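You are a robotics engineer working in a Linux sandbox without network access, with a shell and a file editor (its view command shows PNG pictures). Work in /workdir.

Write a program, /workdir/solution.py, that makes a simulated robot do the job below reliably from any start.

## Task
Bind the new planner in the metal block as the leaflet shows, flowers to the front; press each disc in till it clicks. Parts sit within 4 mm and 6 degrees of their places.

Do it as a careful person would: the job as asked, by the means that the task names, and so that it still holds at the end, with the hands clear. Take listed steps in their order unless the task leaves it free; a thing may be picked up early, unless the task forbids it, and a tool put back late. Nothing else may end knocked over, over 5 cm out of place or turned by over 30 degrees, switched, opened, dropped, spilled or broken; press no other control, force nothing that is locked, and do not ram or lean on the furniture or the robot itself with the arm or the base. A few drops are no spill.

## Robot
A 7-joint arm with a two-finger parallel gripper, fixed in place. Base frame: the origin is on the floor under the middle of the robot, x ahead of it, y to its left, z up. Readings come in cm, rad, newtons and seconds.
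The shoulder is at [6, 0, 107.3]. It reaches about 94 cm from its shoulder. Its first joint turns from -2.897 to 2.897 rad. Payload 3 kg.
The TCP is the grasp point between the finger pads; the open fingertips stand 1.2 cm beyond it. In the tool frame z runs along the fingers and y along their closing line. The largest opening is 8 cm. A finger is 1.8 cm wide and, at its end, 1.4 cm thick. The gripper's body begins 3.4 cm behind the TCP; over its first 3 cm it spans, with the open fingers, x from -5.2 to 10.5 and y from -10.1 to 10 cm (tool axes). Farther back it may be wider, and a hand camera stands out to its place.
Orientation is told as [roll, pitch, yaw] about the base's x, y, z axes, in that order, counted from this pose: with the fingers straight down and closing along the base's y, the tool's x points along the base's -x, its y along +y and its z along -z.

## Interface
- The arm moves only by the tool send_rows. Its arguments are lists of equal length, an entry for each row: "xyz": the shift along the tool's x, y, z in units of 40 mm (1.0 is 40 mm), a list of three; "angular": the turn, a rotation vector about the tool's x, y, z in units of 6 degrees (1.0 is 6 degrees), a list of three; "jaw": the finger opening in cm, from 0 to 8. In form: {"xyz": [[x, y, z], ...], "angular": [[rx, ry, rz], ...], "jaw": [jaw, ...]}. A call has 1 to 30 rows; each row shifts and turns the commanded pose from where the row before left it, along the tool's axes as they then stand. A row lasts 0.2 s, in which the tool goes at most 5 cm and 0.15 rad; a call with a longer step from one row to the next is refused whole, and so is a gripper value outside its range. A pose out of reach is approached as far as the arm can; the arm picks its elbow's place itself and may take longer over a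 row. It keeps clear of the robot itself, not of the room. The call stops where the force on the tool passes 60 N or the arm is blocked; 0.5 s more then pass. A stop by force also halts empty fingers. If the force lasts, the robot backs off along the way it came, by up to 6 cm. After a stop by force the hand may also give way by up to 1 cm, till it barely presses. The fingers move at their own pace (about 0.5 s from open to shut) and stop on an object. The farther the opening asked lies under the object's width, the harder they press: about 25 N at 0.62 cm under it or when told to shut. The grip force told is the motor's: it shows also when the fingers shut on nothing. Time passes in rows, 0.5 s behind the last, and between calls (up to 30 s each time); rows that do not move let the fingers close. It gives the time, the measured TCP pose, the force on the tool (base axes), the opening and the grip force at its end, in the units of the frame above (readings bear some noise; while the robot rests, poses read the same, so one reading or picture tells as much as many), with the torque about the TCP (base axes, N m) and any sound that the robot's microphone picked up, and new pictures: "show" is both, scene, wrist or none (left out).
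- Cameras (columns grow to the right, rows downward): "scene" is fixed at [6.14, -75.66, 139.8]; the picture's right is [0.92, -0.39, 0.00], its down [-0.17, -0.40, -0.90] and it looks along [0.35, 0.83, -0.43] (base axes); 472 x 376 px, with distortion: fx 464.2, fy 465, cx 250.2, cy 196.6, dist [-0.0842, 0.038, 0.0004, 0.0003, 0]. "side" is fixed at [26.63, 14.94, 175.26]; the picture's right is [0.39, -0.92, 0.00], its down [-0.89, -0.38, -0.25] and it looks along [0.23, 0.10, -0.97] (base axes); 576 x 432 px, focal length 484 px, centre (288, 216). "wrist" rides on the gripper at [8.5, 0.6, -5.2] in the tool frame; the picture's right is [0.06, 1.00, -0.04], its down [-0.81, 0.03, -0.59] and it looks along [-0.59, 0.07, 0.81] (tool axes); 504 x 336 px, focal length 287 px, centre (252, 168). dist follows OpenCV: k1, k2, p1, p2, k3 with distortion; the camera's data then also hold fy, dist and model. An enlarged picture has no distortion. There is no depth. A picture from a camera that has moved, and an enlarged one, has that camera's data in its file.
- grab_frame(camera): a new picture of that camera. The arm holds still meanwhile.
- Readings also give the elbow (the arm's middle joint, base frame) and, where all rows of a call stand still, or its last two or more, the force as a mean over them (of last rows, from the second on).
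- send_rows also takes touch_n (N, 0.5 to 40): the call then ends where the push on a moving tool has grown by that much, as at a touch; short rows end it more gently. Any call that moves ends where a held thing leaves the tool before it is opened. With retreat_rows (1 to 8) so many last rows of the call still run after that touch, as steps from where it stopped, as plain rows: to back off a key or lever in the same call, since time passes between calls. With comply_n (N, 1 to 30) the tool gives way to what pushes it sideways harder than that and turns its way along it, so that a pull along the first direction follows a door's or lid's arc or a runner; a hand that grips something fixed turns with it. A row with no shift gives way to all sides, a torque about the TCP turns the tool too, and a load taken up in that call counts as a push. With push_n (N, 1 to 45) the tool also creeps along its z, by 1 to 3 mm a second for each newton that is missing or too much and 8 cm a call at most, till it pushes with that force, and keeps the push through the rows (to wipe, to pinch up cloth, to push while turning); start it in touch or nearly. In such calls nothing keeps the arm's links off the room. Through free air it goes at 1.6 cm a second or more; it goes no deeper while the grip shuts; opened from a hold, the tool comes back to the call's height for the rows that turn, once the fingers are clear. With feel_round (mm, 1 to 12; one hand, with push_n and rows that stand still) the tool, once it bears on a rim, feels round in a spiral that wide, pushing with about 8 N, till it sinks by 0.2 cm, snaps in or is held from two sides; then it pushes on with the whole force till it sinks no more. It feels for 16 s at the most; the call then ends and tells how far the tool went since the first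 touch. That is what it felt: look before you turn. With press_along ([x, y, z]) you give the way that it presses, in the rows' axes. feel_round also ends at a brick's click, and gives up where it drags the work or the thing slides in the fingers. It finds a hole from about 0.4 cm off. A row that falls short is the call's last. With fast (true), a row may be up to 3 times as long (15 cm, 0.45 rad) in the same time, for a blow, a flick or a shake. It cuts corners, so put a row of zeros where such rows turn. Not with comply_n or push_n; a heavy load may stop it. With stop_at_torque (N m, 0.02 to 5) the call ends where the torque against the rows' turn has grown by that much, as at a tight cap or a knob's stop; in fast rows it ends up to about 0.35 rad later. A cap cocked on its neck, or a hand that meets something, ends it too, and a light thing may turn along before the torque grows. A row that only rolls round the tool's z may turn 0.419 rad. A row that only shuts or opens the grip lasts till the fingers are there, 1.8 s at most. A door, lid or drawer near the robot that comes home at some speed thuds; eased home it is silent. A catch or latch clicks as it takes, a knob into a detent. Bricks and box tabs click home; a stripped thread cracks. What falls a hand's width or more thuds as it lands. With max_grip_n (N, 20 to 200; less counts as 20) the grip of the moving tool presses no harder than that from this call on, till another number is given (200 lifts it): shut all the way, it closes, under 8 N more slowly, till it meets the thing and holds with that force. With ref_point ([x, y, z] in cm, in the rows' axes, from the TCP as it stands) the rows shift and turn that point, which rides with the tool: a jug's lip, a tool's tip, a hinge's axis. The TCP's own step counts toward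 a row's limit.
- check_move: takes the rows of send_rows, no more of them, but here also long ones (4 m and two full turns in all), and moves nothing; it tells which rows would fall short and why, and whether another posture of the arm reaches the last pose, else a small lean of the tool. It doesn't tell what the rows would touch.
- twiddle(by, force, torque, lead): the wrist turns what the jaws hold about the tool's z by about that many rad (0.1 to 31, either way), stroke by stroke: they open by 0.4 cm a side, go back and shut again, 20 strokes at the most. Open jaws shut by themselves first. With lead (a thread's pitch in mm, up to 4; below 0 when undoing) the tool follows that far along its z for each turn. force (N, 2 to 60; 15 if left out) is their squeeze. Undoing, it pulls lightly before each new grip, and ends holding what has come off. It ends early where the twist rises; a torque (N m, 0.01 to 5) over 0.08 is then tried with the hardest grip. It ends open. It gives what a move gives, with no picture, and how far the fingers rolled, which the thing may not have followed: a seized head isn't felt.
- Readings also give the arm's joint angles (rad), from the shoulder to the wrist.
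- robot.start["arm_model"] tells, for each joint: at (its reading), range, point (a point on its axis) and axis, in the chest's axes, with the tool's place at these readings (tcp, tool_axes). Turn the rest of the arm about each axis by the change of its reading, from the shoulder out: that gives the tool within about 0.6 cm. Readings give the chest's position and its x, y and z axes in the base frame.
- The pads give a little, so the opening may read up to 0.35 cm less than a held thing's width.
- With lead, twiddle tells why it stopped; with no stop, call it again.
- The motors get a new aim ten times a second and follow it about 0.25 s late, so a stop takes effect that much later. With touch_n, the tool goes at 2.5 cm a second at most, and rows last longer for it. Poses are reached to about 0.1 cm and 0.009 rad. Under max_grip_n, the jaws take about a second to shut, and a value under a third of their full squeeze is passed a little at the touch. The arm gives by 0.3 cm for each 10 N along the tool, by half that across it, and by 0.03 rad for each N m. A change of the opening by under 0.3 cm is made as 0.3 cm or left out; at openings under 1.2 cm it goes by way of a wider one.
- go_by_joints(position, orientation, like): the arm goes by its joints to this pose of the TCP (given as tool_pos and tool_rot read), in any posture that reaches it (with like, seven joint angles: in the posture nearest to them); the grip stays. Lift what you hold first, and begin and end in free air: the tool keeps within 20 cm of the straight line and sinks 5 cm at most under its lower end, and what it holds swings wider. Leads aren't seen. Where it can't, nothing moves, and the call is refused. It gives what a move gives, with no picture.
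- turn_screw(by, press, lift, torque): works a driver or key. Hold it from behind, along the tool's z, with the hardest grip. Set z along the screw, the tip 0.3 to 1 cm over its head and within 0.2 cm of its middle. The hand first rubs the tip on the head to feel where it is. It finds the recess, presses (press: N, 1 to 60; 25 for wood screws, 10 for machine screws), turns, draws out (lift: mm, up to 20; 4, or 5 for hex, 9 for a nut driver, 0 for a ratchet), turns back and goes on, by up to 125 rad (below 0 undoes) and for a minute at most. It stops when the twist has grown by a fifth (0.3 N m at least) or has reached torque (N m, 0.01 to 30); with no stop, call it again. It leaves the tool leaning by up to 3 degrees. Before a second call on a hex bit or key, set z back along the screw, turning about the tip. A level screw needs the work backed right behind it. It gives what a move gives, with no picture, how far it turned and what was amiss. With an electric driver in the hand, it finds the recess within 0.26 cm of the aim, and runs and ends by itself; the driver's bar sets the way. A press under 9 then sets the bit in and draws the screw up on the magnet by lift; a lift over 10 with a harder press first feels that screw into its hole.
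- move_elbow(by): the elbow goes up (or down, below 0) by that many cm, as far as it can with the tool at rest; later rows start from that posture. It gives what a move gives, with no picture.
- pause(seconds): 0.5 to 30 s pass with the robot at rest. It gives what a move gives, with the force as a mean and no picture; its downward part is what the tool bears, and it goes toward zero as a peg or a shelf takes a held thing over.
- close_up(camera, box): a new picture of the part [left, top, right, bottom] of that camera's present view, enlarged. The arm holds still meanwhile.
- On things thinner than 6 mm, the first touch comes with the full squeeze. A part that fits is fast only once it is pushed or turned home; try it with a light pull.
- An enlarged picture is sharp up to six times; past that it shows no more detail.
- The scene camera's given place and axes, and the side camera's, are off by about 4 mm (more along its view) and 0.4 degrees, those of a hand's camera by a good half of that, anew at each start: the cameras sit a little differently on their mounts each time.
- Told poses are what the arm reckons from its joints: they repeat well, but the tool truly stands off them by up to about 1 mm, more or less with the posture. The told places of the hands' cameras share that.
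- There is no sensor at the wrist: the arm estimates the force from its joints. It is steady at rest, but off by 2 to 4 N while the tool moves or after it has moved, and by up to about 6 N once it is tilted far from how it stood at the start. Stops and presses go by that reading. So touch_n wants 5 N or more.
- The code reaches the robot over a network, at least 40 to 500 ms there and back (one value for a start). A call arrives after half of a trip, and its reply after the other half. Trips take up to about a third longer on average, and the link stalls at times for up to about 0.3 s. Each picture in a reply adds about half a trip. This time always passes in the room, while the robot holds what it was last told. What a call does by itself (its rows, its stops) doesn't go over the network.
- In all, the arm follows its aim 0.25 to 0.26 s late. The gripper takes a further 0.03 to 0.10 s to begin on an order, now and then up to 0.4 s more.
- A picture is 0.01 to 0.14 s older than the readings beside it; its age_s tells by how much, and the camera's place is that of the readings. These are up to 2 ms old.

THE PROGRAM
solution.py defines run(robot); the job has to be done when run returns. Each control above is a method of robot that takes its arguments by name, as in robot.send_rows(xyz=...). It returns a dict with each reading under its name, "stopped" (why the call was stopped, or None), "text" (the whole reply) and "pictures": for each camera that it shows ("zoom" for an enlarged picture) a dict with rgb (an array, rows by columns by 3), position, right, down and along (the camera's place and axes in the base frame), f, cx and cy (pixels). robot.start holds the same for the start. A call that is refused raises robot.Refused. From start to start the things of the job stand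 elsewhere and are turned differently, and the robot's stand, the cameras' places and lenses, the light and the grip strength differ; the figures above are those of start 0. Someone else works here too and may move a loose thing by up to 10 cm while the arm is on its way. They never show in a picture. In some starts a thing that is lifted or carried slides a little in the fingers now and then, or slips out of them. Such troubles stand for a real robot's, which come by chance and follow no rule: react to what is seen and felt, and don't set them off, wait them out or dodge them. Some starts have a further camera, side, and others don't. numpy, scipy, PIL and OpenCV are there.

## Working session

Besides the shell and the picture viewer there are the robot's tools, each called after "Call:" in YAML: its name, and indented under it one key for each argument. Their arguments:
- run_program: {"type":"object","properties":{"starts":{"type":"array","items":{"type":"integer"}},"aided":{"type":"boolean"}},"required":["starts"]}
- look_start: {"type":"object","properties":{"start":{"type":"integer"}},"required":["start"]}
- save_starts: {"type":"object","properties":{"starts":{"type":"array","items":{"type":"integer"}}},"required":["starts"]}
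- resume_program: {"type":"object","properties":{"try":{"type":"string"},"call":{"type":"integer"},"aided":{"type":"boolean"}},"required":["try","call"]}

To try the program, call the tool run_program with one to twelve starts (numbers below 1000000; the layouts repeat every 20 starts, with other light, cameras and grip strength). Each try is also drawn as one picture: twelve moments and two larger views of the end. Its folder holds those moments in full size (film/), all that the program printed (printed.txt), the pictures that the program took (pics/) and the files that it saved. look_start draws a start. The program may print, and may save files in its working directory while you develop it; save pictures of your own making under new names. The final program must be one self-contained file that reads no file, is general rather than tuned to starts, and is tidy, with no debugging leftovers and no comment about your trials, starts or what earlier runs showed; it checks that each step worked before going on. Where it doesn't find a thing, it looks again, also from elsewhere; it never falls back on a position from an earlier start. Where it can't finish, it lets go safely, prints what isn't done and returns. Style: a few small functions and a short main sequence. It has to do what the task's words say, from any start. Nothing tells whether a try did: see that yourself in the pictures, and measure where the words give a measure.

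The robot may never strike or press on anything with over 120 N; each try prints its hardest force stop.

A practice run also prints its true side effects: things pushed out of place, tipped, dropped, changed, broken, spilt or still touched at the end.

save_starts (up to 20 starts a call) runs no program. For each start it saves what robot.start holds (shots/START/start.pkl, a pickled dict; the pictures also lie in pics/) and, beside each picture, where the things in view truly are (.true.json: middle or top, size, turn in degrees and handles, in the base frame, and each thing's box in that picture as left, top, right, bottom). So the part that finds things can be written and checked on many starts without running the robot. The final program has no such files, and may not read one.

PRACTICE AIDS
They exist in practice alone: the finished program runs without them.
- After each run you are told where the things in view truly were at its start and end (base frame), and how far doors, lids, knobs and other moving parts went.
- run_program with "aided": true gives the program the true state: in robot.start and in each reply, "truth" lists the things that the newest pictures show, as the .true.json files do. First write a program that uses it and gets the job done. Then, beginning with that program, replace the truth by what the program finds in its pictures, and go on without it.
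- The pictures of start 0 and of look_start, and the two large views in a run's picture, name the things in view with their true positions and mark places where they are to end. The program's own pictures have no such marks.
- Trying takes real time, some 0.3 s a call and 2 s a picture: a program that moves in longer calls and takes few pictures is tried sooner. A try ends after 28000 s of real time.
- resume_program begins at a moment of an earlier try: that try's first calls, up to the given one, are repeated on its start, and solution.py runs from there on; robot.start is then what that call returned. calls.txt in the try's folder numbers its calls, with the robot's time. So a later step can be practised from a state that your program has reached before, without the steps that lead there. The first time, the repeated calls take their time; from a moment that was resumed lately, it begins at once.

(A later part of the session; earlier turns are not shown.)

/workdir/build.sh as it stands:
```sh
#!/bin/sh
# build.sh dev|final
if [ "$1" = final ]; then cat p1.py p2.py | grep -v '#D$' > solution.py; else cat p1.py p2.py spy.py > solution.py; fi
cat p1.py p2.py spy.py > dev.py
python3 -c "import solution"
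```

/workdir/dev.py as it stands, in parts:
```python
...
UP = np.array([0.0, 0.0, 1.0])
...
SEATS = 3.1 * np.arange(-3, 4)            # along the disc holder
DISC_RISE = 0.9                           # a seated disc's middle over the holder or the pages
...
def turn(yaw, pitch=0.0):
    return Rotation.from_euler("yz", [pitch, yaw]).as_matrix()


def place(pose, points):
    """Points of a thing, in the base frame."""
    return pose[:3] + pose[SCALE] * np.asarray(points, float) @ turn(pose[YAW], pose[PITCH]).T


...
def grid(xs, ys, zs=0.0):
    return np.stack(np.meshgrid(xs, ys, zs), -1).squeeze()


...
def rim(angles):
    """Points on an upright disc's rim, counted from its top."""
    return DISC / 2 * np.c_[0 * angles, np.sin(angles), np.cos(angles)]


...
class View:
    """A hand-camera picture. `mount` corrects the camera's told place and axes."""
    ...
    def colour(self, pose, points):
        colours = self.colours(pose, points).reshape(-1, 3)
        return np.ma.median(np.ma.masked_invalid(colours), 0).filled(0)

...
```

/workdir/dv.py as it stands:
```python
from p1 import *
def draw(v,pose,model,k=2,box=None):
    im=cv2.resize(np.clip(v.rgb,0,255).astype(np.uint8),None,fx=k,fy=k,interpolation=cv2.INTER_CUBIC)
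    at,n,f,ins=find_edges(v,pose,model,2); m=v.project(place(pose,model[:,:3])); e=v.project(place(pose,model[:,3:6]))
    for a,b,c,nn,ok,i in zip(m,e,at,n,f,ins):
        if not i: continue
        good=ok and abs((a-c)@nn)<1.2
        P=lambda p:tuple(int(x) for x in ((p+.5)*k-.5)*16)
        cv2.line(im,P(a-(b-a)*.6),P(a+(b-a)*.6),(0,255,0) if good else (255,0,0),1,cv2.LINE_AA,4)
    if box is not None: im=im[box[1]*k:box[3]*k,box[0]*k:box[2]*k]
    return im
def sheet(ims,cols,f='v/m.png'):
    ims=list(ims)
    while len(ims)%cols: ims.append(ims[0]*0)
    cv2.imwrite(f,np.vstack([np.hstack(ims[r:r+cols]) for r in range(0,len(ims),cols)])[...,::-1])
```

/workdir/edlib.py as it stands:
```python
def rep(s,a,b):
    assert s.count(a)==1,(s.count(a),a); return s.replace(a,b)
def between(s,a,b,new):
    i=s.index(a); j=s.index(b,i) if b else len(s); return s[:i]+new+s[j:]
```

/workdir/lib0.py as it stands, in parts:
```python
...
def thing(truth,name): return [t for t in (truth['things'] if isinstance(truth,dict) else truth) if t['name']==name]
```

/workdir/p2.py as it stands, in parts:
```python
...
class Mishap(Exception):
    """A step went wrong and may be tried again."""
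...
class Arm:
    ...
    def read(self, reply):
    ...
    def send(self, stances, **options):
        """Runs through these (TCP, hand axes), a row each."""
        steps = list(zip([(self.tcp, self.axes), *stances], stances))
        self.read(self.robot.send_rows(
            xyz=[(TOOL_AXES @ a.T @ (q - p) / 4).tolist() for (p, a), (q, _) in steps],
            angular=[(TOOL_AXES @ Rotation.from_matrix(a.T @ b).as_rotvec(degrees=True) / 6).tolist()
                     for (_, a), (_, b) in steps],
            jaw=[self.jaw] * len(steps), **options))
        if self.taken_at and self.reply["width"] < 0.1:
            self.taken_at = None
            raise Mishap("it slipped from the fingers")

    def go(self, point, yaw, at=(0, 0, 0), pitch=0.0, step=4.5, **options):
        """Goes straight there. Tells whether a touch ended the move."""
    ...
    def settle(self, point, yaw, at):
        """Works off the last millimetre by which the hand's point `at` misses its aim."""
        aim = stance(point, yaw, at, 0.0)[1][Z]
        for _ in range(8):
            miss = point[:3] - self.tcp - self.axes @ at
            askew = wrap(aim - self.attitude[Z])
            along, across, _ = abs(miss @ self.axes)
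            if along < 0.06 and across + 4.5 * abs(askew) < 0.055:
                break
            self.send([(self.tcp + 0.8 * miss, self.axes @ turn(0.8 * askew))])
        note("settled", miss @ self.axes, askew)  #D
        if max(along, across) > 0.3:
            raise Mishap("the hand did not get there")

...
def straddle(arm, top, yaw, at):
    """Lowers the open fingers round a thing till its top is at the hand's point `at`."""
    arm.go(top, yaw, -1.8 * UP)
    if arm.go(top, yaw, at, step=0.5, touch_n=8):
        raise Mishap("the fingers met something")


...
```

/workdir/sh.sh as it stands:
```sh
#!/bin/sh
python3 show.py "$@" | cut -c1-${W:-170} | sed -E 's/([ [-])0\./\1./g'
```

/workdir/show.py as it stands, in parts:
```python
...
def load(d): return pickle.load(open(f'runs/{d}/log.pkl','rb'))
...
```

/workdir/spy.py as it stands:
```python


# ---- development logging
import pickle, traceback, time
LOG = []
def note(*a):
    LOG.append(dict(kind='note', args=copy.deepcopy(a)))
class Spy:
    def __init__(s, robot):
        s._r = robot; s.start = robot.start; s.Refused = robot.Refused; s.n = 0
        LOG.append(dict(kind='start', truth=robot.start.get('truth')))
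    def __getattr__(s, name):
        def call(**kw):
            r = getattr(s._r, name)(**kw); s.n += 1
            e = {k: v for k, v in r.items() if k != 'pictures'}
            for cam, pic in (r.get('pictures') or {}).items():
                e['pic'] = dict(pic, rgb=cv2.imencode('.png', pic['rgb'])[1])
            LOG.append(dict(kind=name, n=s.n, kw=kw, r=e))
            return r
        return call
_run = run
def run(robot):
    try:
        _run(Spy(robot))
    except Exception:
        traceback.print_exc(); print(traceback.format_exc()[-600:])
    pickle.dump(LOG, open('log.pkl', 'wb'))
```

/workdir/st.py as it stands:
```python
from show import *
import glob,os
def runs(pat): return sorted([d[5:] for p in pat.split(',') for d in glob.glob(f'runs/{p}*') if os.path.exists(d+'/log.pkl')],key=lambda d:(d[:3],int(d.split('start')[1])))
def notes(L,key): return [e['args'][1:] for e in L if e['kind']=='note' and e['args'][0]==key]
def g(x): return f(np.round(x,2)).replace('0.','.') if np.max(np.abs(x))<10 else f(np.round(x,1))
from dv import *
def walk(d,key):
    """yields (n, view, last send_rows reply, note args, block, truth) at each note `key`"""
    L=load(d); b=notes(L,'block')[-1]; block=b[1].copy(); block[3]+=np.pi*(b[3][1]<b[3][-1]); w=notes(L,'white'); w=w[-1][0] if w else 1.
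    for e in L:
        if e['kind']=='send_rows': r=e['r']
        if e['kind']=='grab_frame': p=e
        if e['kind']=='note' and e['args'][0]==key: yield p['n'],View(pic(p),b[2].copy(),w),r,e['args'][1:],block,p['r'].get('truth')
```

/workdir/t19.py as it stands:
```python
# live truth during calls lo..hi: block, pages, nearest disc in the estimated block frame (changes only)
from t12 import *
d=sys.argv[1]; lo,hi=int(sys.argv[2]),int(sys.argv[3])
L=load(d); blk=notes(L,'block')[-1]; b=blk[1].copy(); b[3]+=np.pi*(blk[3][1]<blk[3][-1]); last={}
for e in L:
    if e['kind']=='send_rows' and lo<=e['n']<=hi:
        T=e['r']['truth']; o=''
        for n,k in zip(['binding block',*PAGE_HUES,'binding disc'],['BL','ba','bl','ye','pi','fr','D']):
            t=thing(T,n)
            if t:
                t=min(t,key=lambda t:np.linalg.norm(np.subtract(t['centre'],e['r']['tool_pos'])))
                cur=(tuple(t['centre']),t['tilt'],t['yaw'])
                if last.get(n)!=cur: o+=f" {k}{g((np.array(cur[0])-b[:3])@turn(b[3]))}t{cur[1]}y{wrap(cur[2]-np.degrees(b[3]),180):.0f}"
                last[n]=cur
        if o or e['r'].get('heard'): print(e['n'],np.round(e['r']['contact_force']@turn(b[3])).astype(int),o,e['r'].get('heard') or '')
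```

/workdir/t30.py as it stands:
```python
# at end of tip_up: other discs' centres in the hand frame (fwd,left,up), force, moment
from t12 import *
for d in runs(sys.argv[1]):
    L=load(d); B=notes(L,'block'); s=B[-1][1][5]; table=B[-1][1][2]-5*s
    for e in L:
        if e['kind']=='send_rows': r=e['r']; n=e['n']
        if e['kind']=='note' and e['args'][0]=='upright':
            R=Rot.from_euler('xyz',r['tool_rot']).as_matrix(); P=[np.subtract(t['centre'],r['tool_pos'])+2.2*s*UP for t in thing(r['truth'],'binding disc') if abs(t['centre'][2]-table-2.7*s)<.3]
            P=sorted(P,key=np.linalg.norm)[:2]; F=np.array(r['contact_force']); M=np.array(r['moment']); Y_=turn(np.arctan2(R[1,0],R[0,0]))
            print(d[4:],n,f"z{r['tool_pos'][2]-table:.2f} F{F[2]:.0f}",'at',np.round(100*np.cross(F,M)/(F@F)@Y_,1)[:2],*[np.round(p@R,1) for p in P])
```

```bash
cd /workdir && W=150 ./sh.sh 043_start271 316 342 full; python3 t19.py 043_start271 316 342; W=150 ./sh.sh 043_start270 394 410 full
```

```text
316   > 428.0 [53.01, 42.86, 90.23] [-.004, .002, .84] F [.1, .9, 1.2] w 1.06 []
317   > 429.4 [53.1, 42.89, 93.66] [-.004, .002, .84] F [.0, -.8, -1.2] w 1.06 []
317 DISC gold 7.62
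318   > 430.5 [53.09, 42.91, 103.21] [.002, -.002, .833] F [-.5, -.1, -.9] w 1.06 []
319   > 432.1 [59.82, 23.49, 103.59] [.007, .593, .806] F [.3, 1.4, .8] w 7.98 []
320    grab_frame
321   > 434.1 [51.54, 14.0, 103.14] [-.002, .002, .839] F [.8, 1.1, .1] w 7.98 []
322   > 435.2 [51.56, 14.09, 93.07] [-.002, .005, .838] F [1.3, -.3, .5] w 7.98 []
323    grab_frame
323 holder 1. [53.385 16.889 75.992 5.518 . 1.021]
323 vivid [1.37 1.629 1.646 1.851 4.447 5.074 6.191]
323 guess gold seat 0 .692 [53.359 16.682 75.966 2.409 . 1.]
324   > 438.6 [51.52, 14.02, 103.17] [.0, -.002, .84] F [-.3, .1, -.4] w 7.98 []
325   > 440.4 [59.56, 23.58, 103.54] [-.002, .597, .833] F [1.2, -.1, -.5] w 7.98 []
326    grab_frame
327   > 442.4 [51.02, 14.12, 103.23] [.001, -.002, .787] F [1.4, .8, .0] w 7.98 []
328   > 443.5 [50.98, 14.33, 93.0] [.002, .002, .787] F [.0, .3, 1.6] w 7.98 []
329    grab_frame
329 holder 1. [53.42 16.913 75.988 5.517 . 1.021]
329 vivid [1.213 1.482 1.546 2.244 4.095 4.903 6.377]
330   > 445.5 [51.04, 14.29, 103.16] [.002, .002, .787] F [.9, .2, -1.4] w 7.98 []
331   > 448.7 [60.84, 9.8, 103.22] [.003, .002, 2.379] F [-.7, 1.0, -.4] w 7.98 []
332   > 449.9 [60.94, 9.79, 90.89] [.004, .002, 2.376] F [.9, -.9, .9] w 7.98 []
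333    grab_frame
333 rolled .286 -. [57.792 12.379 76.907 5.517 . 1.021]
334   > 451.3 [60.84, 9.73, 103.15] [-.004, .0, 2.376] F [.9, .5, -.4] w 1.7 []
335   > 454.4 [57.98, 12.48, 103.14] [.004, -.007, .794] F [1.4, -.8, .0] w 1.7 []
336   > 455.9 [57.98, 12.51, 85.14] [.0, .005, .81] F [-.7, .4, 2.5] w 1.7 []
337    grab_frame
337 pre disc 1.
338   > 457.0 [57.96, 12.58, 81.79] [.004, .01, .807] F [.3, .4, .8] w 1.7 ['stops so far: 1, the hardest at 94 N', 'stopped in row 1: the force
339   > 458.1 [58.06, 12.58, 81.76] [.004, .01, .807] F [.0, .1, 3.0] w 1.7 ['stops so far: 1, the hardest at 94 N', "stopped in row 3: the force
340   > 459.8 [57.77, 12.49, 103.11] [-.002, -.004, .806] F [1.0, -1.1, -.9] w 1.7 ['stops so far: 1, the hardest at 94 N']
341   > 461.3 [59.84, 23.52, 103.61] [-.006, .595, .797] F [1.2, -.2, -.9] w 7.98 ['stops so far: 1, the hardest at 94 N']
342    grab_frame
316 [-1  1  1]  BL[.1 .02 -2.37]t0y-0 ba[.19 1.71 1.93]t1y-0 bl[.14 .86 2.33]t0y-0 ye[.1 .02 2.33]t0y-0 pi[.13 -.76 2.33]t0y-0 fr[.08 -1.61 1.93]t2y-0 D[2.79 .02 9.23]t4y-0 
321 [0 1 0]  D[25.7 -18.8 -0.9]t4y-2 
325 [1 1 0]  D[2.79 .02 9.23]t4y-0 
327 [1 2 0]  D[25.7 -18.8 -0.9]t4y-2 
338 [0 0 1]  D[25.5 -19.5 -0.9]t21y-2 
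339 [0 0 3]  D[25.6 -19.3 -0.9]t16y-2 
340 [ 1  0 -1]  D[25.7 -17.3 -0.9]t36y-2 
341 [ 1  1 -1]  D[2.79 .02 9.23]t4y-0 
394   > 747.5 [57.06, 41.91, 75.65] [.0, .0, 1.791] F [.1, -3.2, 1.0] w 4.43 []
394 rim 0 [.068 . -.95]
395   > 749.3 [57.03, 41.92, 78.61] [.0, -.001, 1.782] F [-.8, -1.5, -1.0] w 4.43 []
396   > 751.4 [56.96, 41.73, 103.48] [.0, .0, 1.782] F [.9, -2.1, 1.2] w 4.43 []
397   > 753.6 [73.36, 23.3, 103.4] [-.004, .0, 1.143] F [-1.5, -2.7, .9] w 4.43 []
398   > 755.3 [73.25, 23.43, 91.29] [.002, .189, 1.142] F [-.7, -3.6, 1.5] w 3.25 ['heard: thud', 'stopped in row 4: the held thing left the tool; 
399   > 757.3 [73.25, 23.43, 103.44] [-.002, -.002, 1.145] F [1.2, -2.6, -1.1] w 3.25 []
400   > 759.4 [57.1, 41.94, 103.43] [.0, .002, 1.789] F [-1.1, -3.2, -.6] w 3.25 []
401   > 761.6 [56.99, 41.97, 80.69] [.0, -.002, 1.787] F [.5, -.8, 1.4] w 3.25 []
402   > 762.7 [56.98, 41.95, 80.62] [.002, -.001, 1.794] F [.4, -1.3, .1] w 3.25 []
403   > 763.9 [57.09, 41.88, 80.63] [.002, -.001, 1.794] F [-.1, -.7, -.1] w 3.25 []
403 settled [.036 .023 .02] -.003
404   > 769.9 [57.17, 41.86, 75.64] [.002, -.002, 1.787] F [-1.1, -1.8, 1.8] w 3.25 []
405   > 771.2 [57.16, 41.85, 75.64] [.002, -.002, 1.785] F [-1.0, -2.0, 1.9] w 4.53 []
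406   > 773.6 [57.09, 41.86, 103.41] [.002, -.002, 1.787] F [-.1, -1.5, -.8] w 4.53 []
407   > 775.6 [47.81, 55.57, 107.84] [-.093, .526, 1.658] F [.8, -2.9, .6] w 8.0 []
408    grab_frame
```

```bash
cd /workdir; python3 - <<'E'
from st import *
M=[]
for d in runs('036,028'):
    for e in load(d):
        if e['kind']=='send_rows':
            k=e.get('k') or e.get('kw') or e.get('args')
            if k is None: print(e.keys()); raise SystemExit
            if len(k['xyz'])==1: M.append((*np.abs(k['xyz'][0])*5,abs(k['angular'][0][2])*np.radians(6)/.8))
print(len(M),np.percentile(M,[50,90,95,99,100],axis=0))
E
```

```text
1351 [[0.04  0.05  0.058 0.003]
 [0.107 0.105 5.264 0.006]
 [0.154 0.131 5.337 0.008]
 [2.505 0.285 5.535 0.012]
 [4.943 3.088 5.615 0.159]]
```

```bash
cd /workdir && python3 - <<'E'
from edlib import *
s=open('p2.py').read()
s=rep(s,'''        if self.taken_at and self.reply["width"] < 0.1:''','''        if self.taken_at and self.reply["width"] < self.jaw + 0.1:''')
s=rep(s,'''            along, across, _ = abs(miss @ self.axes)
            if along < 0.06 and across + 4.5 * abs(askew) < 0.055:
                break
''','''            along, across, up = abs(miss @ self.axes) + [0, 4.5 * abs(askew), 0]
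            off = max(0.92 * along, across, up / 8)
            if not 0.055 < off < 0.6:
                break
''')
s=rep(s,'''        if max(along, across) > 0.3:
            raise Mishap("the hand''','''        if off > 0.3:
            raise Mishap("the hand''')
s=rep(s,'''    arm.go(top, yaw, -1.8 * UP)
    if arm.go(top, yaw, at, step=0.5, touch_n=8):''','''    if arm.go(top, yaw, at, step=0.5, touch_n=9):''')
open('p2.py','w').write(s)
E
python3 - <<'E'
import sys; sys.path.insert(0,'/workdir')
import os; os.chdir('/workdir')
from st import *
# first miss in each settle: the single-row calls directly before a 'settled' note
M=[]
for d in runs('036,028,025'):
    L=load(d)
    for i,e in enumerate(L):
        if e['kind']=='note' and e['args'][0]=='settled':
            j=i-1
            while L[j]['kind']=='send_rows' and len((k:=L[j].get('k') or L[j].get('kw') or L[j].get('args'))['xyz'])==1:
                M.append((*np.abs(k['xyz'][0])*5,abs(k['angular'][0][2])*np.radians(6)/.8)); j-=1
M=np.array(M); print(len(M),np.percentile(M,[50,99,99.8,100],axis=0)); print(np.sort(np.maximum(M[:,0]*.92,M[:,1]+4.5*M[:,3]))[-12:])
E
```

```text
1326 [[0.04  0.052 0.031 0.003]
 [0.141 0.134 0.13  0.008]
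 [0.227 0.173 0.897 0.009]
 [0.548 0.218 1.216 0.009]]
[0.168 0.169 0.169 0.179 0.18  0.181 0.185 0.229 0.231 0.253 0.363 0.504]
```

```bash
cd /workdir && ./build.sh dev
```

```text
(no output)
```

Call:
run_program:
  starts: [157,224,255,276,278,279,280,281,282,286,288,293]
  aided: true

```text
start 157: the program ran to its end; ended at 847 s after 547 calls; force stops 0; side effects: none; picture: runs/044_start157/film.png
truly, at the start (base frame, cm): binding block middle [17.8, 56.1, 77.3], turned 38.0 degrees; front cover middle [2.2, 69.1, 81.7], turned -18.0 degrees; pink section middle [1.0, 65.3, 81.3], turned 162.0 degrees; yellow section middle [4.7, 76.9, 81.3], turned -18.0 degrees; blue section middle [5.9, 80.8, 81.3], turned -18.0 degrees; back cover middle [3.4, 72.9, 81.7], turned -18.0 degrees; binding disc middle [31.3, 47.1, 77.5], turned -34.0 degrees; binding disc middle [39.2, 41.8, 77.5], turned -34.0 degrees; binding disc middle [33.9, 45.3, 77.5], turned -34.0 degrees; binding disc middle [44.4, 38.3, 77.5], turned -34.0 degrees; binding disc middle [36.5, 43.6, 77.5], turned -35.0 degrees; binding disc middle [47.0, 36.6, 77.5], turned -34.0 degrees; binding disc middle [41.8, 40.1, 77.5], turned -34.0 degrees; disc rack middle [39.2, 42.0, 75.7], turned -34.0 degrees
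truly, at the end (base frame, cm): binding block middle [17.8, 56.1, 77.3], turned 38.0 degrees; front cover middle [18.8, 54.9, 81.7], turned 38.0 degrees; pink section middle [18.4, 55.5, 82.0], turned 38.0 degrees; yellow section middle [17.8, 56.1, 82.0], turned -142.0 degrees; blue section middle [17.3, 56.8, 82.0], turned -142.0 degrees; back cover middle [16.8, 57.4, 81.7], turned -142.0 degrees; binding disc middle [23.8, 60.9, 88.9], turned 38.0 degrees; binding disc middle [13.7, 52.9, 88.9], turned 38.0 degrees; binding disc middle [19.8, 57.7, 88.9], turned 38.0 degrees; binding disc middle [17.8, 56.1, 88.9], turned 39.0 degrees; binding disc middle [11.7, 51.3, 88.9], turned 38.0 degrees; binding disc middle [21.8, 59.3, 88.9], turned 39.0 degrees; binding disc middle [15.8, 54.5, 88.9], turned 39.0 degrees; page rack middle [3.4, 72.7, 76.5], turned -18.0 degrees; leaflet middle [35.8, 87.1, 87.4], turned -27.0 degrees

start 224: the program ran to its end; ended at 773 s after 451 calls; force stops 0; side effects: none; picture: runs/044_start224/film.png
truly, at the start (base frame, cm): binding block middle [26.6, 49.0, 75.7], turned -153.0 degrees; front cover middle [16.2, 66.5, 79.9], turned -98.0 degrees; pink section middle [20.3, 66.0, 79.6], turned 82.0 degrees; yellow section middle [8.5, 67.6, 79.6], turned 82.0 degrees; blue section middle [24.2, 65.5, 79.6], turned 82.0 degrees; back cover middle [12.3, 67.0, 79.9], turned -98.0 degrees; binding disc middle [53.2, 25.8, 75.9], turned 160.0 degrees; binding disc middle [44.7, 29.3, 75.9], turned -22.0 degrees; binding disc middle [41.8, 30.5, 75.9], turned 155.0 degrees; binding disc middle [39.0, 31.7, 75.9], turned 158.0 degrees; binding disc middle [50.3, 27.0, 75.9], turned -22.0 degrees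; binding disc middle [56.0, 24.7, 75.9], turned 158.0 degrees; binding disc middle [47.5, 28.2, 75.9], turned 158.0 degrees; page rack middle [16.3, 66.5, 74.9], turned -98.0 degrees
truly, at the end (base frame, cm): binding block middle [26.6, 49.0, 75.7], turned -153.0 degrees; front cover middle [26.0, 50.4, 79.9], turned -153.0 degrees; pink section middle [26.3, 49.8, 80.3], turned 27.0 degrees; yellow section middle [26.7, 49.1, 80.3], turned 27.0 degrees; blue section middle [27.0, 48.4, 80.3], turned 27.0 degrees; back cover middle [27.4, 47.7, 79.9], turned -153.0 degrees; binding disc middle [24.4, 48.0, 87.0], turned -153.0 degrees; binding disc middle [31.1, 51.4, 87.0], turned 27.0 degrees; binding disc middle [19.9, 45.8, 87.0], turned -153.0 degrees; binding disc middle [22.2, 46.9, 87.0], turned -153.0 degrees; binding disc middle [28.9, 50.3, 87.0], turned 27.0 degrees; binding disc middle [26.6, 49.1, 87.0], turned -153.0 degrees; binding disc middle [33.4, 52.5, 87.0], turned -153.0 degrees; page rack middle [16.2, 66.5, 74.9], turned -98.0 degrees

start 255: the program ran to its end; ended at 1215 s after 656 calls; force stops 0; side effects: none; picture: runs/044_start255/film.png
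truly, at the start (base frame, cm): binding block middle [43.6, 56.0, 75.6], turned 45.0 degrees; front cover middle [24.0, 69.7, 79.8], turned -60.0 degrees; pink section middle [34.4, 75.7, 79.5], turned 120.0 degrees; yellow section middle [20.7, 67.8, 79.5], turned 120.0 degrees; blue section middle [31.0, 73.7, 79.5], turned 120.0 degrees; back cover middle [27.4, 71.7, 79.8], turned -60.0 degrees; binding disc middle [48.3, 31.1, 75.8], turned 129.0 degrees; binding disc middle [54.1, 24.0, 75.8], turned 129.0 degrees; binding disc middle [50.2, 28.8, 75.8], turned 129.0 degrees; binding disc middle [58.0, 19.3, 75.8], turned 129.0 degrees; binding disc middle [56.0, 21.7, 75.8], turned 130.0 degrees; binding disc middle [59.9, 16.9, 75.8], turned 127.0 degrees; binding disc middle [52.2, 26.4, 75.8], turned -49.0 degrees; disc rack middle [54.1, 24.0, 74.0], turned -51.0 degrees
truly, at the end (base frame, cm): binding block middle [43.7, 56.0, 75.6], turned 45.0 degrees; front cover middle [44.8, 54.9, 79.8], turned 45.0 degrees; pink section middle [44.2, 55.5, 80.1], turned 45.0 degrees; yellow section middle [43.7, 56.1, 80.1], turned 45.0 degrees; blue section middle [43.1, 56.6, 80.1], turned 45.0 degrees; back cover middle [42.6, 57.2, 79.8], turned -135.0 degrees; binding disc middle [45.4, 57.9, 86.8], turned -135.0 degrees; binding disc middle [40.2, 52.5, 86.8], turned -135.0 degrees; binding disc middle [41.9, 54.3, 86.8], turned -134.0 degrees; binding disc middle [43.7, 56.1, 86.8], turned -135.0 degrees; binding disc middle [38.4, 50.7, 86.8], turned -135.0 degrees; binding disc middle [47.2, 59.6, 86.8], turned -135.0 degrees; binding disc middle [49.0, 61.4, 86.8], turned 45.0 degrees; page rack middle [28.0, 72.1, 74.8], turned -59.0 degrees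; leaflet middle [69.7, 67.3, 85.7], turned -56.0 degrees
A gold disc: it slipped from the fingers.
A gold disc: it did not enter the holder.

start 276: the program ran to its end; ended at 679 s after 451 calls; force stops 0; side effects: none; picture: runs/044_start276/film.png
truly, at the start (base frame, cm): binding block middle [33.9, 42.4, 76.5], turned 90.0 degrees; front cover middle [8.3, 62.7, 80.6], turned -56.0 degrees; pink section middle [14.7, 67.2, 80.3], turned 124.0 degrees; yellow section middle [11.6, 65.0, 80.3], turned -56.0 degrees; blue section middle [2.0, 58.4, 80.3], turned -56.0 degrees; back cover middle [5.1, 60.5, 80.6], turned -56.0 degrees; binding disc middle [54.1, 27.0, 76.7], turned -42.0 degrees; binding disc middle [56.4, 25.0, 76.7], turned -42.0 degrees; binding disc middle [47.5, 33.0, 76.7], turned 140.0 degrees; binding disc middle [45.3, 35.0, 76.7], turned -42.0 degrees; binding disc middle [58.6, 23.0, 76.7], turned -42.0 degrees; binding disc middle [49.7, 31.0, 76.7], turned -42.0 degrees; binding disc middle [51.9, 29.0, 76.7], turned 138.0 degrees; leaflet middle [50.2, 62.3, 87.3], turned -55.0 degrees; disc rack middle [51.9, 29.0, 74.9], turned -42.0 degrees; page rack middle [8.4, 62.8, 75.7], turned -56.0 degrees
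truly, at the end (base frame, cm): binding block middle [33.9, 42.4, 76.5], turned 90.0 degrees; front cover middle [35.4, 42.3, 80.6], turned 90.0 degrees; pink section middle [34.6, 42.3, 81.0], turned 90.0 degrees; yellow section middle [33.9, 42.4, 81.0], turned -90.0 degrees; blue section middle [33.0, 42.3, 81.0], turned -90.0 degrees; back cover middle [32.3, 42.3, 80.6], turned -90.0 degrees; binding disc middle [33.9, 39.9, 87.5], turned 90.0 degrees; binding disc middle [33.9, 42.4, 87.5], turned 90.0 degrees; binding disc middle [33.9, 49.7, 87.5], turned -90.0 degrees; binding disc middle [33.9, 47.3, 87.5], turned 90.0 degrees; binding disc middle [33.9, 44.8, 87.5], turned 90.0 degrees; binding disc middle [33.9, 37.5, 87.5], turned 90.0 degrees; binding disc middle [33.9, 35.0, 87.5], turned -90.0 degrees; leaflet middle [50.2, 62.3, 87.3], turned -55.0 degrees; page rack middle [8.4, 62.9, 75.7], turned -56.0 degrees; disc rack middle [51.9, 29.0, 74.9], turned -42.0 degrees
The pink section: it slipped from the fingers.

start 278: the program ran to its end; ended at 1181 s after 707 calls; force stops 0; side effects: none; picture: runs/044_start278/film.png
truly, at the start (base frame, cm): binding block middle [35.8, 44.1, 77.4], turned 46.0 degrees; front cover middle [24.0, 74.0, 81.9], turned -51.0 degrees; pink section middle [27.3, 76.7, 81.5], turned -51.0 degrees; yellow section middle [17.5, 68.7, 81.5], turned 129.0 degrees; blue section middle [30.5, 79.4, 81.5], turned -51.0 degrees; back cover middle [20.7, 71.3, 81.9], turned -51.0 degrees; binding disc middle [48.5, 25.0, 77.6], turned -55.0 degrees; binding disc middle [56.1, 14.4, 77.6], turned -55.0 degrees; binding disc middle [50.4, 22.4, 77.6], turned -55.0 degrees; binding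 disc middle [58.0, 11.8, 77.6], turned -55.0 degrees; binding disc middle [52.3, 19.7, 77.6], turned -55.0 degrees; binding disc middle [59.9, 9.1, 77.6], turned -55.0 degrees; binding disc middle [54.2, 17.1, 77.6], turned -55.0 degrees; disc rack middle [54.1, 17.0, 75.7], turned -55.0 degrees
truly, at the end (base frame, cm): binding block middle [35.7, 44.2, 77.4], turned 47.0 degrees; front cover middle [37.0, 43.0, 81.9], turned 47.0 degrees; pink section middle [36.3, 43.6, 82.3], turned -133.0 degrees; yellow section middle [35.7, 44.2, 82.3], turned 47.0 degrees; blue section middle [35.1, 44.8, 82.3], turned -133.0 degrees; back cover middle [34.5, 45.4, 81.9], turned -133.0 degrees; binding disc middle [41.2, 50.0, 89.4], turned 46.0 degrees; binding disc middle [39.4, 48.1, 89.4], turned 46.0 degrees; binding disc middle [37.6, 46.1, 89.4], turned 47.0 degrees; binding disc middle [35.7, 44.2, 89.4], turned 46.0 degrees; binding disc middle [33.9, 42.2, 89.4], turned 47.0 degrees; binding disc middle [32.1, 40.3, 89.4], turned 47.0 degrees; binding disc middle [30.2, 38.4, 89.4], turned 47.0 degrees; page rack middle [24.7, 74.8, 76.5], turned -49.0 degrees
A red disc: it slipped from the fingers.
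A red disc: it slipped from the fingers.

start 279: the program ran to its end; ended at 690 s after 418 calls; force stops 0; side effects: none; picture: runs/044_start279/film.png
truly, at the start (base frame, cm): binding block middle [24.2, 49.9, 75.8], turned 114.0 degrees; front cover middle [8.3, 71.5, 80.0], turned -55.0 degrees; pink section middle [14.9, 76.1, 79.7], turned 125.0 degrees; yellow section middle [1.9, 67.1, 79.7], turned 125.0 degrees; blue section middle [11.6, 73.8, 79.7], turned 125.0 degrees; back cover middle [5.1, 69.2, 80.0], turned -55.0 degrees; binding disc middle [49.8, 37.1, 76.0], turned -64.0 degrees; binding disc middle [44.4, 48.1, 76.0], turned -64.0 degrees; binding disc middle [51.1, 34.3, 76.0], turned -64.0 degrees; binding disc middle [52.5, 31.6, 76.0], turned 116.0 degrees; binding disc middle [47.1, 42.6, 76.0], turned 116.0 degrees; binding disc middle [45.8, 45.3, 76.0], turned -64.0 degrees; binding disc middle [48.4, 39.8, 76.0], turned 116.0 degrees; disc rack middle [48.4, 39.8, 74.2], turned -64.0 degrees
truly, at the end (base frame, cm): binding block middle [24.2, 49.9, 75.8], turned 114.0 degrees; front cover middle [25.6, 50.6, 80.0], turned 114.0 degrees; pink section middle [24.9, 50.3, 80.4], turned 114.0 degrees; yellow section middle [24.2, 50.0, 80.4], turned 114.0 degrees; blue section middle [23.4, 49.6, 80.4], turned 114.0 degrees; back cover middle [22.7, 49.3, 80.0], turned -66.0 degrees; binding disc middle [25.2, 47.7, 87.0], turned 115.0 degrees; binding disc middle [22.1, 54.5, 87.0], turned 115.0 degrees; binding disc middle [23.1, 52.3, 87.0], turned 115.0 degrees; binding disc middle [26.2, 45.4, 87.0], turned -66.0 degrees; binding disc middle [21.1, 56.8, 87.0], turned -65.0 degrees;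 binding disc middle [24.2, 50.0, 87.0], turned 115.0 degrees; binding disc middle [27.3, 43.1, 87.0], turned -66.0 degrees; page rack middle [8.4, 71.6, 75.0], turned -55.0 degrees

start 280: the program ran to its end; ended at 762 s after 413 calls; force stops 0; side effects: none; picture: runs/044_start280/film.png
truly, at the start (base frame, cm): binding block middle [47.8, 27.5, 76.8], turned 27.0 degrees; front cover middle [49.0, 51.5, 81.1], turned -71.0 degrees; pink section middle [56.7, 54.2, 80.7], turned 109.0 degrees; yellow section middle [41.6, 49.0, 80.7], turned 109.0 degrees; blue section middle [52.9, 52.9, 80.7], turned 109.0 degrees; back cover middle [45.2, 50.2, 81.1], turned -71.0 degrees; binding disc middle [61.3, 9.8, 77.0], turned -124.0 degrees; binding disc middle [57.8, 4.7, 77.0], turned -124.0 degrees; binding disc middle [59.5, 7.2, 77.0], turned -124.0 degrees; binding disc middle [52.5, -3.0, 77.0], turned -124.0 degrees; binding disc middle [54.3, -0.5, 77.0], turned -124.0 degrees; binding disc middle [50.8, -5.6, 77.0], turned -126.0 degrees; binding disc middle [56.0, 2.1, 77.0], turned -124.0 degrees; page rack middle [49.1, 51.6, 76.0], turned -71.0 degrees
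truly, at the end (base frame, cm): binding block middle [47.8, 27.5, 76.8], turned 27.0 degrees; front cover middle [48.4, 26.2, 81.1], turned 27.0 degrees; pink section middle [48.1, 26.8, 81.4], turned 27.0 degrees; yellow section middle [47.7, 27.5, 81.4], turned 27.0 degrees; blue section middle [47.4, 28.2, 81.4], turned 27.0 degrees; back cover middle [47.0, 28.9, 81.1], turned -153.0 degrees; binding disc middle [54.5, 30.9, 88.2], turned 27.0 degrees; binding disc middle [43.2, 25.2, 88.2], turned 28.0 degrees; binding disc middle [50.0, 28.6, 88.2], turned 27.0 degrees; binding disc middle [47.7, 27.5, 88.2], turned 28.0 degrees; binding disc middle [45.5, 26.3, 88.2], turned 27.0 degrees; binding disc middle [52.3, 29.8, 88.2], turned 27.0 degrees; binding disc middle [40.9, 24.0, 88.2], turned 27.0 degrees; page rack middle [48.9, 51.5, 76.0], turned -71.0 degrees

start 281: the program ran to its end; ended at 631 s after 404 calls; force stops 0; side effects: none; picture: runs/044_start281/film.png
truly, at the start (base frame, cm): binding block middle [55.2, 35.2, 75.7], turned 113.0 degrees; front cover middle [30.8, 53.2, 79.8], turned -59.0 degrees; pink section middle [40.8, 59.2, 79.5], turned 121.0 degrees; yellow section middle [37.5, 57.2, 79.5], turned 121.0 degrees; blue section middle [27.6, 51.3, 79.5], turned 121.0 degrees; back cover middle [34.1, 55.2, 79.8], turned -59.0 degrees; binding disc middle [55.5, 1.5, 75.9], turned 104.0 degrees; binding disc middle [53.7, 7.1, 75.9], turned -74.0 degrees; binding disc middle [51.3, 15.7, 75.9], turned -74.0 degrees; binding disc middle [54.7, 4.3, 75.9], turned -73.0 degrees; binding disc middle [50.5, 18.5, 75.9], turned 106.0 degrees; binding disc middle [52.2, 12.9, 75.9], turned -74.0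 degrees; binding disc middle [52.9, 10.0, 75.9], turned -74.0 degrees; disc rack middle [53.0, 10.0, 74.2], turned -74.0 degrees
truly, at the end (base frame, cm): binding block middle [55.2, 35.3, 75.7], turned 113.0 degrees; front cover middle [56.7, 35.9, 79.8], turned 113.0 degrees; pink section middle [55.9, 35.6, 80.1], turned 113.0 degrees; yellow section middle [55.2, 35.3, 80.1], turned 113.0 degrees; blue section middle [54.5, 35.0, 80.1], turned 113.0 degrees; back cover middle [53.9, 34.7, 79.8], turned -67.0 degrees; binding disc middle [54.2, 37.5, 86.6], turned 113.0 degrees; binding disc middle [55.2, 35.3, 86.6], turned -67.0 degrees; binding disc middle [56.2, 33.0, 86.6], turned -67.0 degrees; binding disc middle [53.3, 39.7, 86.6], turned -66.0 degrees; binding disc middle [52.3, 42.0, 86.6], turned 113.0 degrees; binding disc middle [57.1, 30.8, 86.6], turned -67.0 degrees; binding disc middle [58.1, 28.6, 86.6], turned -67.0 degrees; leaflet middle [72.0, 56.7, 87.5], turned -55.0 degrees; disc rack middle [53.0, 10.0, 74.2], turned -75.0 degrees

start 282: the program ran to its end; ended at 690 s after 435 calls; force stops 0; side effects: none; picture: runs/044_start282/film.png
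truly, at the start (base frame, cm): binding block middle [38.2, 48.1, 76.1], turned 12.0 degrees; front cover middle [24.2, 74.9, 80.6], turned -10.0 degrees; pink section middle [22.7, 66.7, 80.2], turned -10.0 degrees; yellow section middle [25.7, 83.3, 80.2], turned -10.0 degrees; blue section middle [24.9, 79.1, 80.2], turned 170.0 degrees; back cover middle [23.4, 70.7, 80.6], turned -10.0 degrees; binding disc middle [62.9, 39.3, 76.3], turned -74.0 degrees; binding disc middle [66.5, 26.7, 76.3], turned -74.0 degrees; binding disc middle [63.8, 36.2, 76.3], turned -74.0 degrees; binding disc middle [67.3, 23.6, 76.3], turned -74.0 degrees; binding disc middle [64.7, 33.0, 76.3], turned -74.0 degrees; binding disc middle [68.2, 20.4, 76.3], turned -74.0 degrees; binding disc middle [65.6, 29.9, 76.3], turned -74.0 degrees; disc rack middle [65.4, 29.8, 74.4], turned -74.0 degrees
truly, at the end (base frame, cm): binding block middle [38.2, 48.1, 76.1], turned 12.0 degrees; front cover middle [38.5, 46.5, 80.6], turned 12.0 degrees; pink section middle [38.4, 47.3, 81.0], turned -168.0 degrees; yellow section middle [38.2, 48.2, 81.0], turned -168.0 degrees; blue section middle [38.0, 49.0, 81.0], turned 12.0 degrees; back cover middle [37.8, 49.7, 80.6], turned -168.0 degrees; binding disc middle [40.8, 48.7, 88.1], turned 12.0 degrees; binding disc middle [32.9, 47.0, 88.1], turned 12.0 degrees; binding disc middle [35.5, 47.6, 88.1], turned 12.0 degrees; binding disc middle [38.2, 48.2, 88.1], turned 12.0 degrees; binding disc middle [46.0, 49.8, 88.1], turned 12.0 degrees; binding disc middle [43.4, 49.3, 88.1], turned 12.0 degrees; binding disc middle [30.3, 46.5, 88.1], turned 12.0 degrees; page rack middle [24.2, 74.1, 75.2], turned -11.0 degrees

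start 286: the program ran to its end; ended at 684 s after 451 calls; force stops 0; side effects: none; picture: runs/044_start286/film.png
truly, at the start (base frame, cm): binding block middle [65.0, 3.2, 75.7], turned 73.0 degrees; front cover middle [79.2, 27.4, 79.8], turned -105.0 degrees; pink section middle [83.0, 26.4, 79.5], turned -105.0 degrees; yellow section middle [71.8, 29.4, 79.5], turned 75.0 degrees; blue section middle [86.8, 25.4, 79.5], turned -105.0 degrees; back cover middle [75.4, 28.4, 79.8], turned -105.0 degrees; binding disc middle [66.3, -22.9, 75.9], turned 87.0 degrees; binding disc middle [65.6, -34.9, 75.9], turned 87.0 degrees; binding disc middle [65.2, -40.9, 75.9], turned 87.0 degrees; binding disc middle [65.4, -37.9, 75.9], turned 87.0 degrees; binding disc middle [66.1, -25.9, 75.9], turned 87.0 degrees; binding disc middle [65.9, -28.9, 75.9], turned 87.0 degrees; binding disc middle [65.7, -31.9, 75.9], turned 87.0 degrees; disc rack middle [65.7, -31.9, 74.1], turned -93.0 degrees
truly, at the end (base frame, cm): binding block middle [65.0, 3.3, 75.7], turned 74.0 degrees; front cover middle [66.4, 2.8, 79.8], turned 74.0 degrees; pink section middle [65.7, 3.0, 80.2], turned -107.0 degrees; yellow section middle [65.0, 3.3, 80.2], turned 74.0 degrees; blue section middle [64.2, 3.5, 80.2], turned -106.0 degrees; back cover middle [63.4, 3.7, 79.8], turned -107.0 degrees; binding disc middle [65.7, 5.6, 86.8], turned 74.0 degrees; binding disc middle [65.0, 3.3, 86.8], turned 74.0 degrees; binding disc middle [67.1, 10.4, 86.8], turned 74.0 degrees; binding disc middle [66.4, 8.0, 86.8], turned 74.0 degrees; binding disc middle [64.3, 0.9, 86.8], turned 74.0 degrees; binding disc middle [63.6, -1.5, 86.8], turned 74.0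 degrees; binding disc middle [62.9, -3.8, 86.8], turned 74.0 degrees; leaflet middle [99.7, -11.8, 86.4], turned -83.0 degrees; page rack middle [78.3, 27.8, 74.9], turned -104.0 degrees

start 288: the program ran to its end; ended at 738 s after 430 calls; force stops 0; side effects: none; picture: runs/044_start288/film.png
truly, at the start (base frame, cm): binding block middle [39.4, 57.0, 77.4], turned -134.0 degrees; front cover middle [20.3, 75.8, 81.6], turned -41.0 degrees; pink section middle [15.2, 70.0, 81.3], turned 139.0 degrees; yellow section middle [22.9, 78.8, 81.3], turned -41.0 degrees; blue section middle [25.5, 81.8, 81.3], turned -41.0 degrees; back cover middle [17.7, 72.8, 81.6], turned -41.0 degrees; binding disc middle [57.9, 36.3, 77.6], turned 1.0 degrees; binding disc middle [60.9, 36.4, 77.6], turned 1.0 degrees; binding disc middle [73.0, 36.5, 77.6], turned 1.0 degrees; binding disc middle [70.0, 36.5, 77.6], turned -179.0 degrees; binding disc middle [66.9, 36.5, 77.6], turned 1.0 degrees; binding disc middle [54.8, 36.3, 77.6], turned -179.0 degrees; binding disc middle [63.9, 36.4, 77.6], turned -179.0 degrees
truly, at the end (base frame, cm): binding block middle [39.4, 57.0, 77.4], turned -134.0 degrees; front cover middle [38.3, 58.2, 81.6], turned -134.0 degrees; pink section middle [38.9, 57.6, 82.0], turned 46.0 degrees; yellow section middle [39.5, 57.1, 82.0], turned -134.0 degrees; blue section middle [40.0, 56.5, 82.0], turned -134.0 degrees; back cover middle [40.6, 55.9, 81.6], turned -134.0 degrees; binding disc middle [41.2, 58.9, 88.6], turned 46.0 degrees; binding disc middle [42.9, 60.7, 88.6], turned 46.0 degrees; binding disc middle [34.3, 51.7, 88.6], turned 47.0 degrees; binding disc middle [39.5, 57.1, 88.6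], turned -134.0 degrees; binding disc middle [37.7, 55.3, 88.6], turned 46.0 degrees; binding disc middle [36.0, 53.5, 88.6], turned -134.0 degrees; binding disc middle [44.6, 62.4, 88.6], turned -134.0 degrees; page rack middle [20.1, 75.5, 76.6], turned -42.0 degrees

start 293: the program ran to its end; ended at 727 s after 433 calls; force stops 0; side effects: none; picture: runs/044_start293/film.png
truly, at the start (base frame, cm): binding block middle [73.4, 21.4, 76.6], turned 105.0 degrees; front cover middle [66.2, 48.3, 80.6], turned -85.0 degrees; pink section middle [69.9, 48.7, 80.3], turned -85.0 degrees; yellow section middle [58.8, 47.7, 80.3], turned 95.0 degrees; blue section middle [73.6, 49.0, 80.3], turned -85.0 degrees; back cover middle [62.4, 48.0, 80.6], turned -85.0 degrees; binding disc middle [72.7, -5.5, 76.8], turned 134.0 degrees; binding disc middle [68.7, -1.4, 76.8], turned 134.0 degrees; binding disc middle [64.7, 2.7, 76.8], turned 134.0 degrees; binding disc middle [62.7, 4.8, 76.8], turned 134.0 degrees; binding disc middle [66.7, 0.7, 76.8], turned 134.0 degrees; binding disc middle [74.7, -7.6, 76.8], turned 134.0 degrees; binding disc middle [70.7, -3.5, 76.8], turned -47.0 degrees; disc rack middle [68.7, -1.4, 75.2], turned -46.0 degrees
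truly, at the end (base frame, cm): binding block middle [73.4, 21.4, 76.6], turned 105.0 degrees; front cover middle [74.8, 21.8, 80.6], turned 105.0 degrees; pink section middle [74.1, 21.6, 81.0], turned -75.0 degrees; yellow section middle [73.4, 21.4, 81.0], turned 105.0 degrees; blue section middle [72.7, 21.2, 81.0], turned -75.0 degrees; back cover middle [72.1, 21.1, 80.6], turned -75.0 degrees; binding disc middle [72.7, 23.7, 87.2], turned 105.0 degrees; binding disc middle [74.6, 16.9, 87.2], turned 105.0 degrees; binding disc middle [71.5, 28.3, 87.2], turned 105.0 degrees; binding disc middle [72.1, 26.0, 87.2], turned 105.0 degrees; binding disc middle [74.0, 19.2, 87.2], turned 106.0 degrees; binding disc middle [73.4, 21.4, 87.2], turned 105.0 degrees; binding disc middle [75.2, 14.6, 87.2], turned -74.0 degrees; leaflet middle [94.3, 34.5, 86.6], turned -72.0 degrees; disc rack middle [68.7, -1.4, 75.2], turned -46.0 degrees; page rack middle [65.5, 48.4, 75.9], turned -86.0 degrees
```

```bash
cd /workdir && cp p1.py p1_044.py && cp p2.py p2_044.py; python3 res.py 044; python3 t26.py 044 | cut -c1-200; python3 t30.py 044
```

```text
044_start157 t847 OK p.11 d.1 F|28!40|28|28!40|28!40|28|28|28!40!48!48!48!48!48!48!48 blk.98 chk1./.17 face.89 edge.44 seat.76/.28 hold1. pre.88 roll.71 viv1.55/3.32 j3 .66 u1 
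044_start224 t772 OK p.16 d.21 F|28|28!40|28|28!40|28!40|28|28 blk1. chk.95/.04 face.84 edge.47 seat.82/.08 hold1. pre.81 roll.57 viv1.65/3.95 j3 .92 u2 
044_start255 t1214 OK p.12 d.15 F||||||| blk1. chk1./.09 face.79 edge.6 seat.82/.12 hold.92 pre.83 roll.64 viv1.58/2.31 j3 1.24 u4 A gold disc: it slipped from the fingers. / A gold disc: it did not enter the holder.
044_start276 t679 OK p.15 d.06 F||||||| blk1. chk.88/.18 face.82 edge.5 seat.18/1. hold.96 pre.81 roll.5 viv1.62/3.4 j3 1.74 u4 The pink section: it slipped from the fingers.
044_start278 t1180 OK p.14 d.1 F|28|28|28|28|28|28!40!48!48!48!48!48|28 blk1. chk1./.17 face.84 edge.44 seat.82/.42 hold.94 pre.69 roll.57 viv1.9/5.43 j3 .84 u5 A red disc: it slipped from the fingers. / A red disc: it slipped from the fingers.
044_start279 t690 OK p.12 d.13 F|28|||28||| blk1. chk1./.14 face.82 edge.32 seat.37/.26 hold1. pre.76 roll.5 viv1.68/4.56 j3 .76 u1 
044_start280 t762 OK p.13 d.12 F||||||| blk.97 chk.88/.07 face.76 edge.57 seat.87/.15 hold.96 pre.83 roll.71 viv1.84/4.03 j3 .88 u1 
044_start281 t630 OK p.14 d.08 F||||||| blk1. chk.92/.05 face.89 edge.53 seat.82/.17 hold.9 pre.8 roll.64 viv1.65/4.19 j3 .94 u2 
044_start282 t689 OK p.11 d.12 F||28|28|28||| blk1. chk1./.11 face.82 edge.53 seat.87/.18 hold1. pre.87 roll.5 viv1.69/2.84 j3 .68 u0 
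044_start286 t683 OK p.17 d.12 F|28|28||28|28|28| blk1. chk.92/.12 face.71 edge.53 seat.71/.36 hold.96 pre.79 roll.5 viv1.59/3.74 j3 .88 u0 
044_start288 t738 OK p.16 d.14 F||||||| blk.99 chk.9/.05 face.71 edge.4 seat.89/.13 hold1. pre.83 roll.57 viv1.72/4.35 j3 .62 u1 
044_start293 t726 OK p.14 d.1 F||||||| blk1. chk.85/.05 face.79 edge.5 seat.74/.33 hold1. pre.88 roll.5 viv1.59/3.7 j3 .82 u0 
044_start255 
  @378 share1. err[.12 .13 -.16] stop@385 rim0[.01 -.07 .1] disc @393[.1 -.1 -1.] upright seat0 stop@407 seat0.12 disc @409[.1 -.1 .] stop@409 seat-0.12 stop@412 seat0.24 stop@414 seat-0.24 stop@416 s
  @485 share1. err[.16 .08 -.09] stop@492 rim0[.02 -.07 .11] disc @504[. -.2 -2.] upright seat0 disc @516[. .1 .] stop@516 seat0.12 disc @518[. -.1 .]
044_start278 
  @471 share1. err[.03 -. .83] stop@478 rim0[.02 -. -.02] disc @485[. . 1.] upright seat0 stop@497 seat0.12 stop@499 seat-0.12 stop@501 seat0.24 disc @503[-.3 -.1 2.]
  @622 share1. err[.09 -.11 .38] stop@629 rim0[-.06 -.03 -.] disc @636[-.1 .2 1.] upright seat0 stop@656 seat0.12 disc @658[-.2 -.1 1.] stop@658 seat-0.12 stop@660 seat0.24 disc @663[-.1 . .] disc @66
start255 393 z2.08 F14 at [-1.6 -2.2] [ 8.9 -6.   6.6] [ 12.8 -10.4   8.2]
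start255 504 z2.08 F15 at [ 0.4 -2.2] [ 9.  -5.9  6.6] [ 12.9 -10.3   8.2]
start278 485 z2.12 F16 at [0.9 1. ]
start278 636 z2.19 F19 at [1.1 0.2]
```

```bash
cd /workdir && cat > t31.py <<'E'
# seat features against truth
from t12 import *
from multiprocessing import Pool
def job(d):
    L=load(d); B=notes(L,'block')
    if not B or not notes(L,'white'): return []
    b=B[-1]; s=b[1][5]; w=notes(L,'white')[-1][0]; P=[]; out=[]
    for e in L:
        if e['kind']=='grab_frame': P.append(e)
        if e['kind']=='send_rows': wd=e['r']['width']
        if e['kind']=='note' and e['args'][0]=='holder' and e['args'][1]>.8 and P[-1]['r'].get('truth'):
            h=e['args'][2]; V=[View(pic(p),b[2].copy(),w) for p in P[-2:]]
            D=[np.array(t['centre']) for p in P[-2:] for t in thing(p['r']['truth'],'binding disc')]
            for seat in SEATS:
                c=place(h,[seat,0,DISC_RISE]); dist=min([np.linalg.norm(x-c) for x in D],default=9); F=[]
                for view in V:
                    eye=(view.position-h[:3])@turn(h[3]); arc=np.arctan2(eye[1],eye[2])+np.linspace(-.9,.9,11)
                    F.append([view.colour(h,[seat,0,DISC_RISE]+.98*rim(arc)),view.colour(h,grid(seat,np.linspace(-1.5,1.5,11))),view.colour(h,grid(SEATS,-2.7))])
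                out.append((d,P[-1]['n'],seat,dist,wd,np.array(F)))
    return out
if __name__=='__main__':
    with Pool(2) as p: R=sum(p.map(job,runs(sys.argv[1])),[])
    pickle.dump(R,open('v/seats.pkl','wb')); print(len(R))
E
python3 t31.py 024,025,028,036,039,041,042,043,044; cat > t32.py <<'E'
from t12 import *
R=pickle.load(open('v/seats.pkl','rb')); F=np.array([r[5] for r in R]); dist=np.array([r[3] for r in R]); full=dist<.6; empty=dist>2.6
S=F.sum(1); viv=(np.ptp(S[:,0],axis=1)+np.ptp(S[:,1],axis=1))/np.ptp(S[:,2],axis=1)
feats={'viv':viv,'footviv':np.ptp(S[:,1],axis=1)/np.ptp(S[:,2],axis=1),'footmax':S[:,1].max(1)/S[:,2].max(1),'viv/woodmax':(np.ptp(S[:,0],axis=1)+np.ptp(S[:,1],axis=1))/S[:,2].max(1),
'minfoot':(F[:,:,1].max(2)/F[:,:,2].max(2)).min(1),'footviv/woodmax':np.ptp(S[:,1],axis=1)/S[:,2].max(1),'minfootviv':(np.ptp(F[:,:,1],axis=2)/F[:,:,2].max(2)).min(1)}
print(full.sum(),empty.sum())
for k,v in feats.items(): print(k,'empty',g(np.percentile(v[empty],[50,99,99.9,100])),'full',g(np.percentile(v[full],[0,.1,1,50])))
E
python3 t32.py
```

```text
7175
3193 3910
viv empty [1.37 1.76 1.85 1.94] full [2.31 2.6 2.99 4.95]
footviv empty [.39 .56 .61 .72] full [.79 .85 .92 1.63]
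footmax empty [.3 .4 .41 .46] full [.4 .4 .43 .69]
viv/woodmax empty [.44 .72 .79 .82] full [.74 .85 .99 1.77]
minfoot empty [.23 .32 .34 .35] full [.34 .37 .41 .63]
footviv/woodmax empty [.14 .22 .24 .26] full [.28 .3 .32 .59]
minfootviv empty [.12 .2 .22 .24] full [.26 .27 .3 .55]
```

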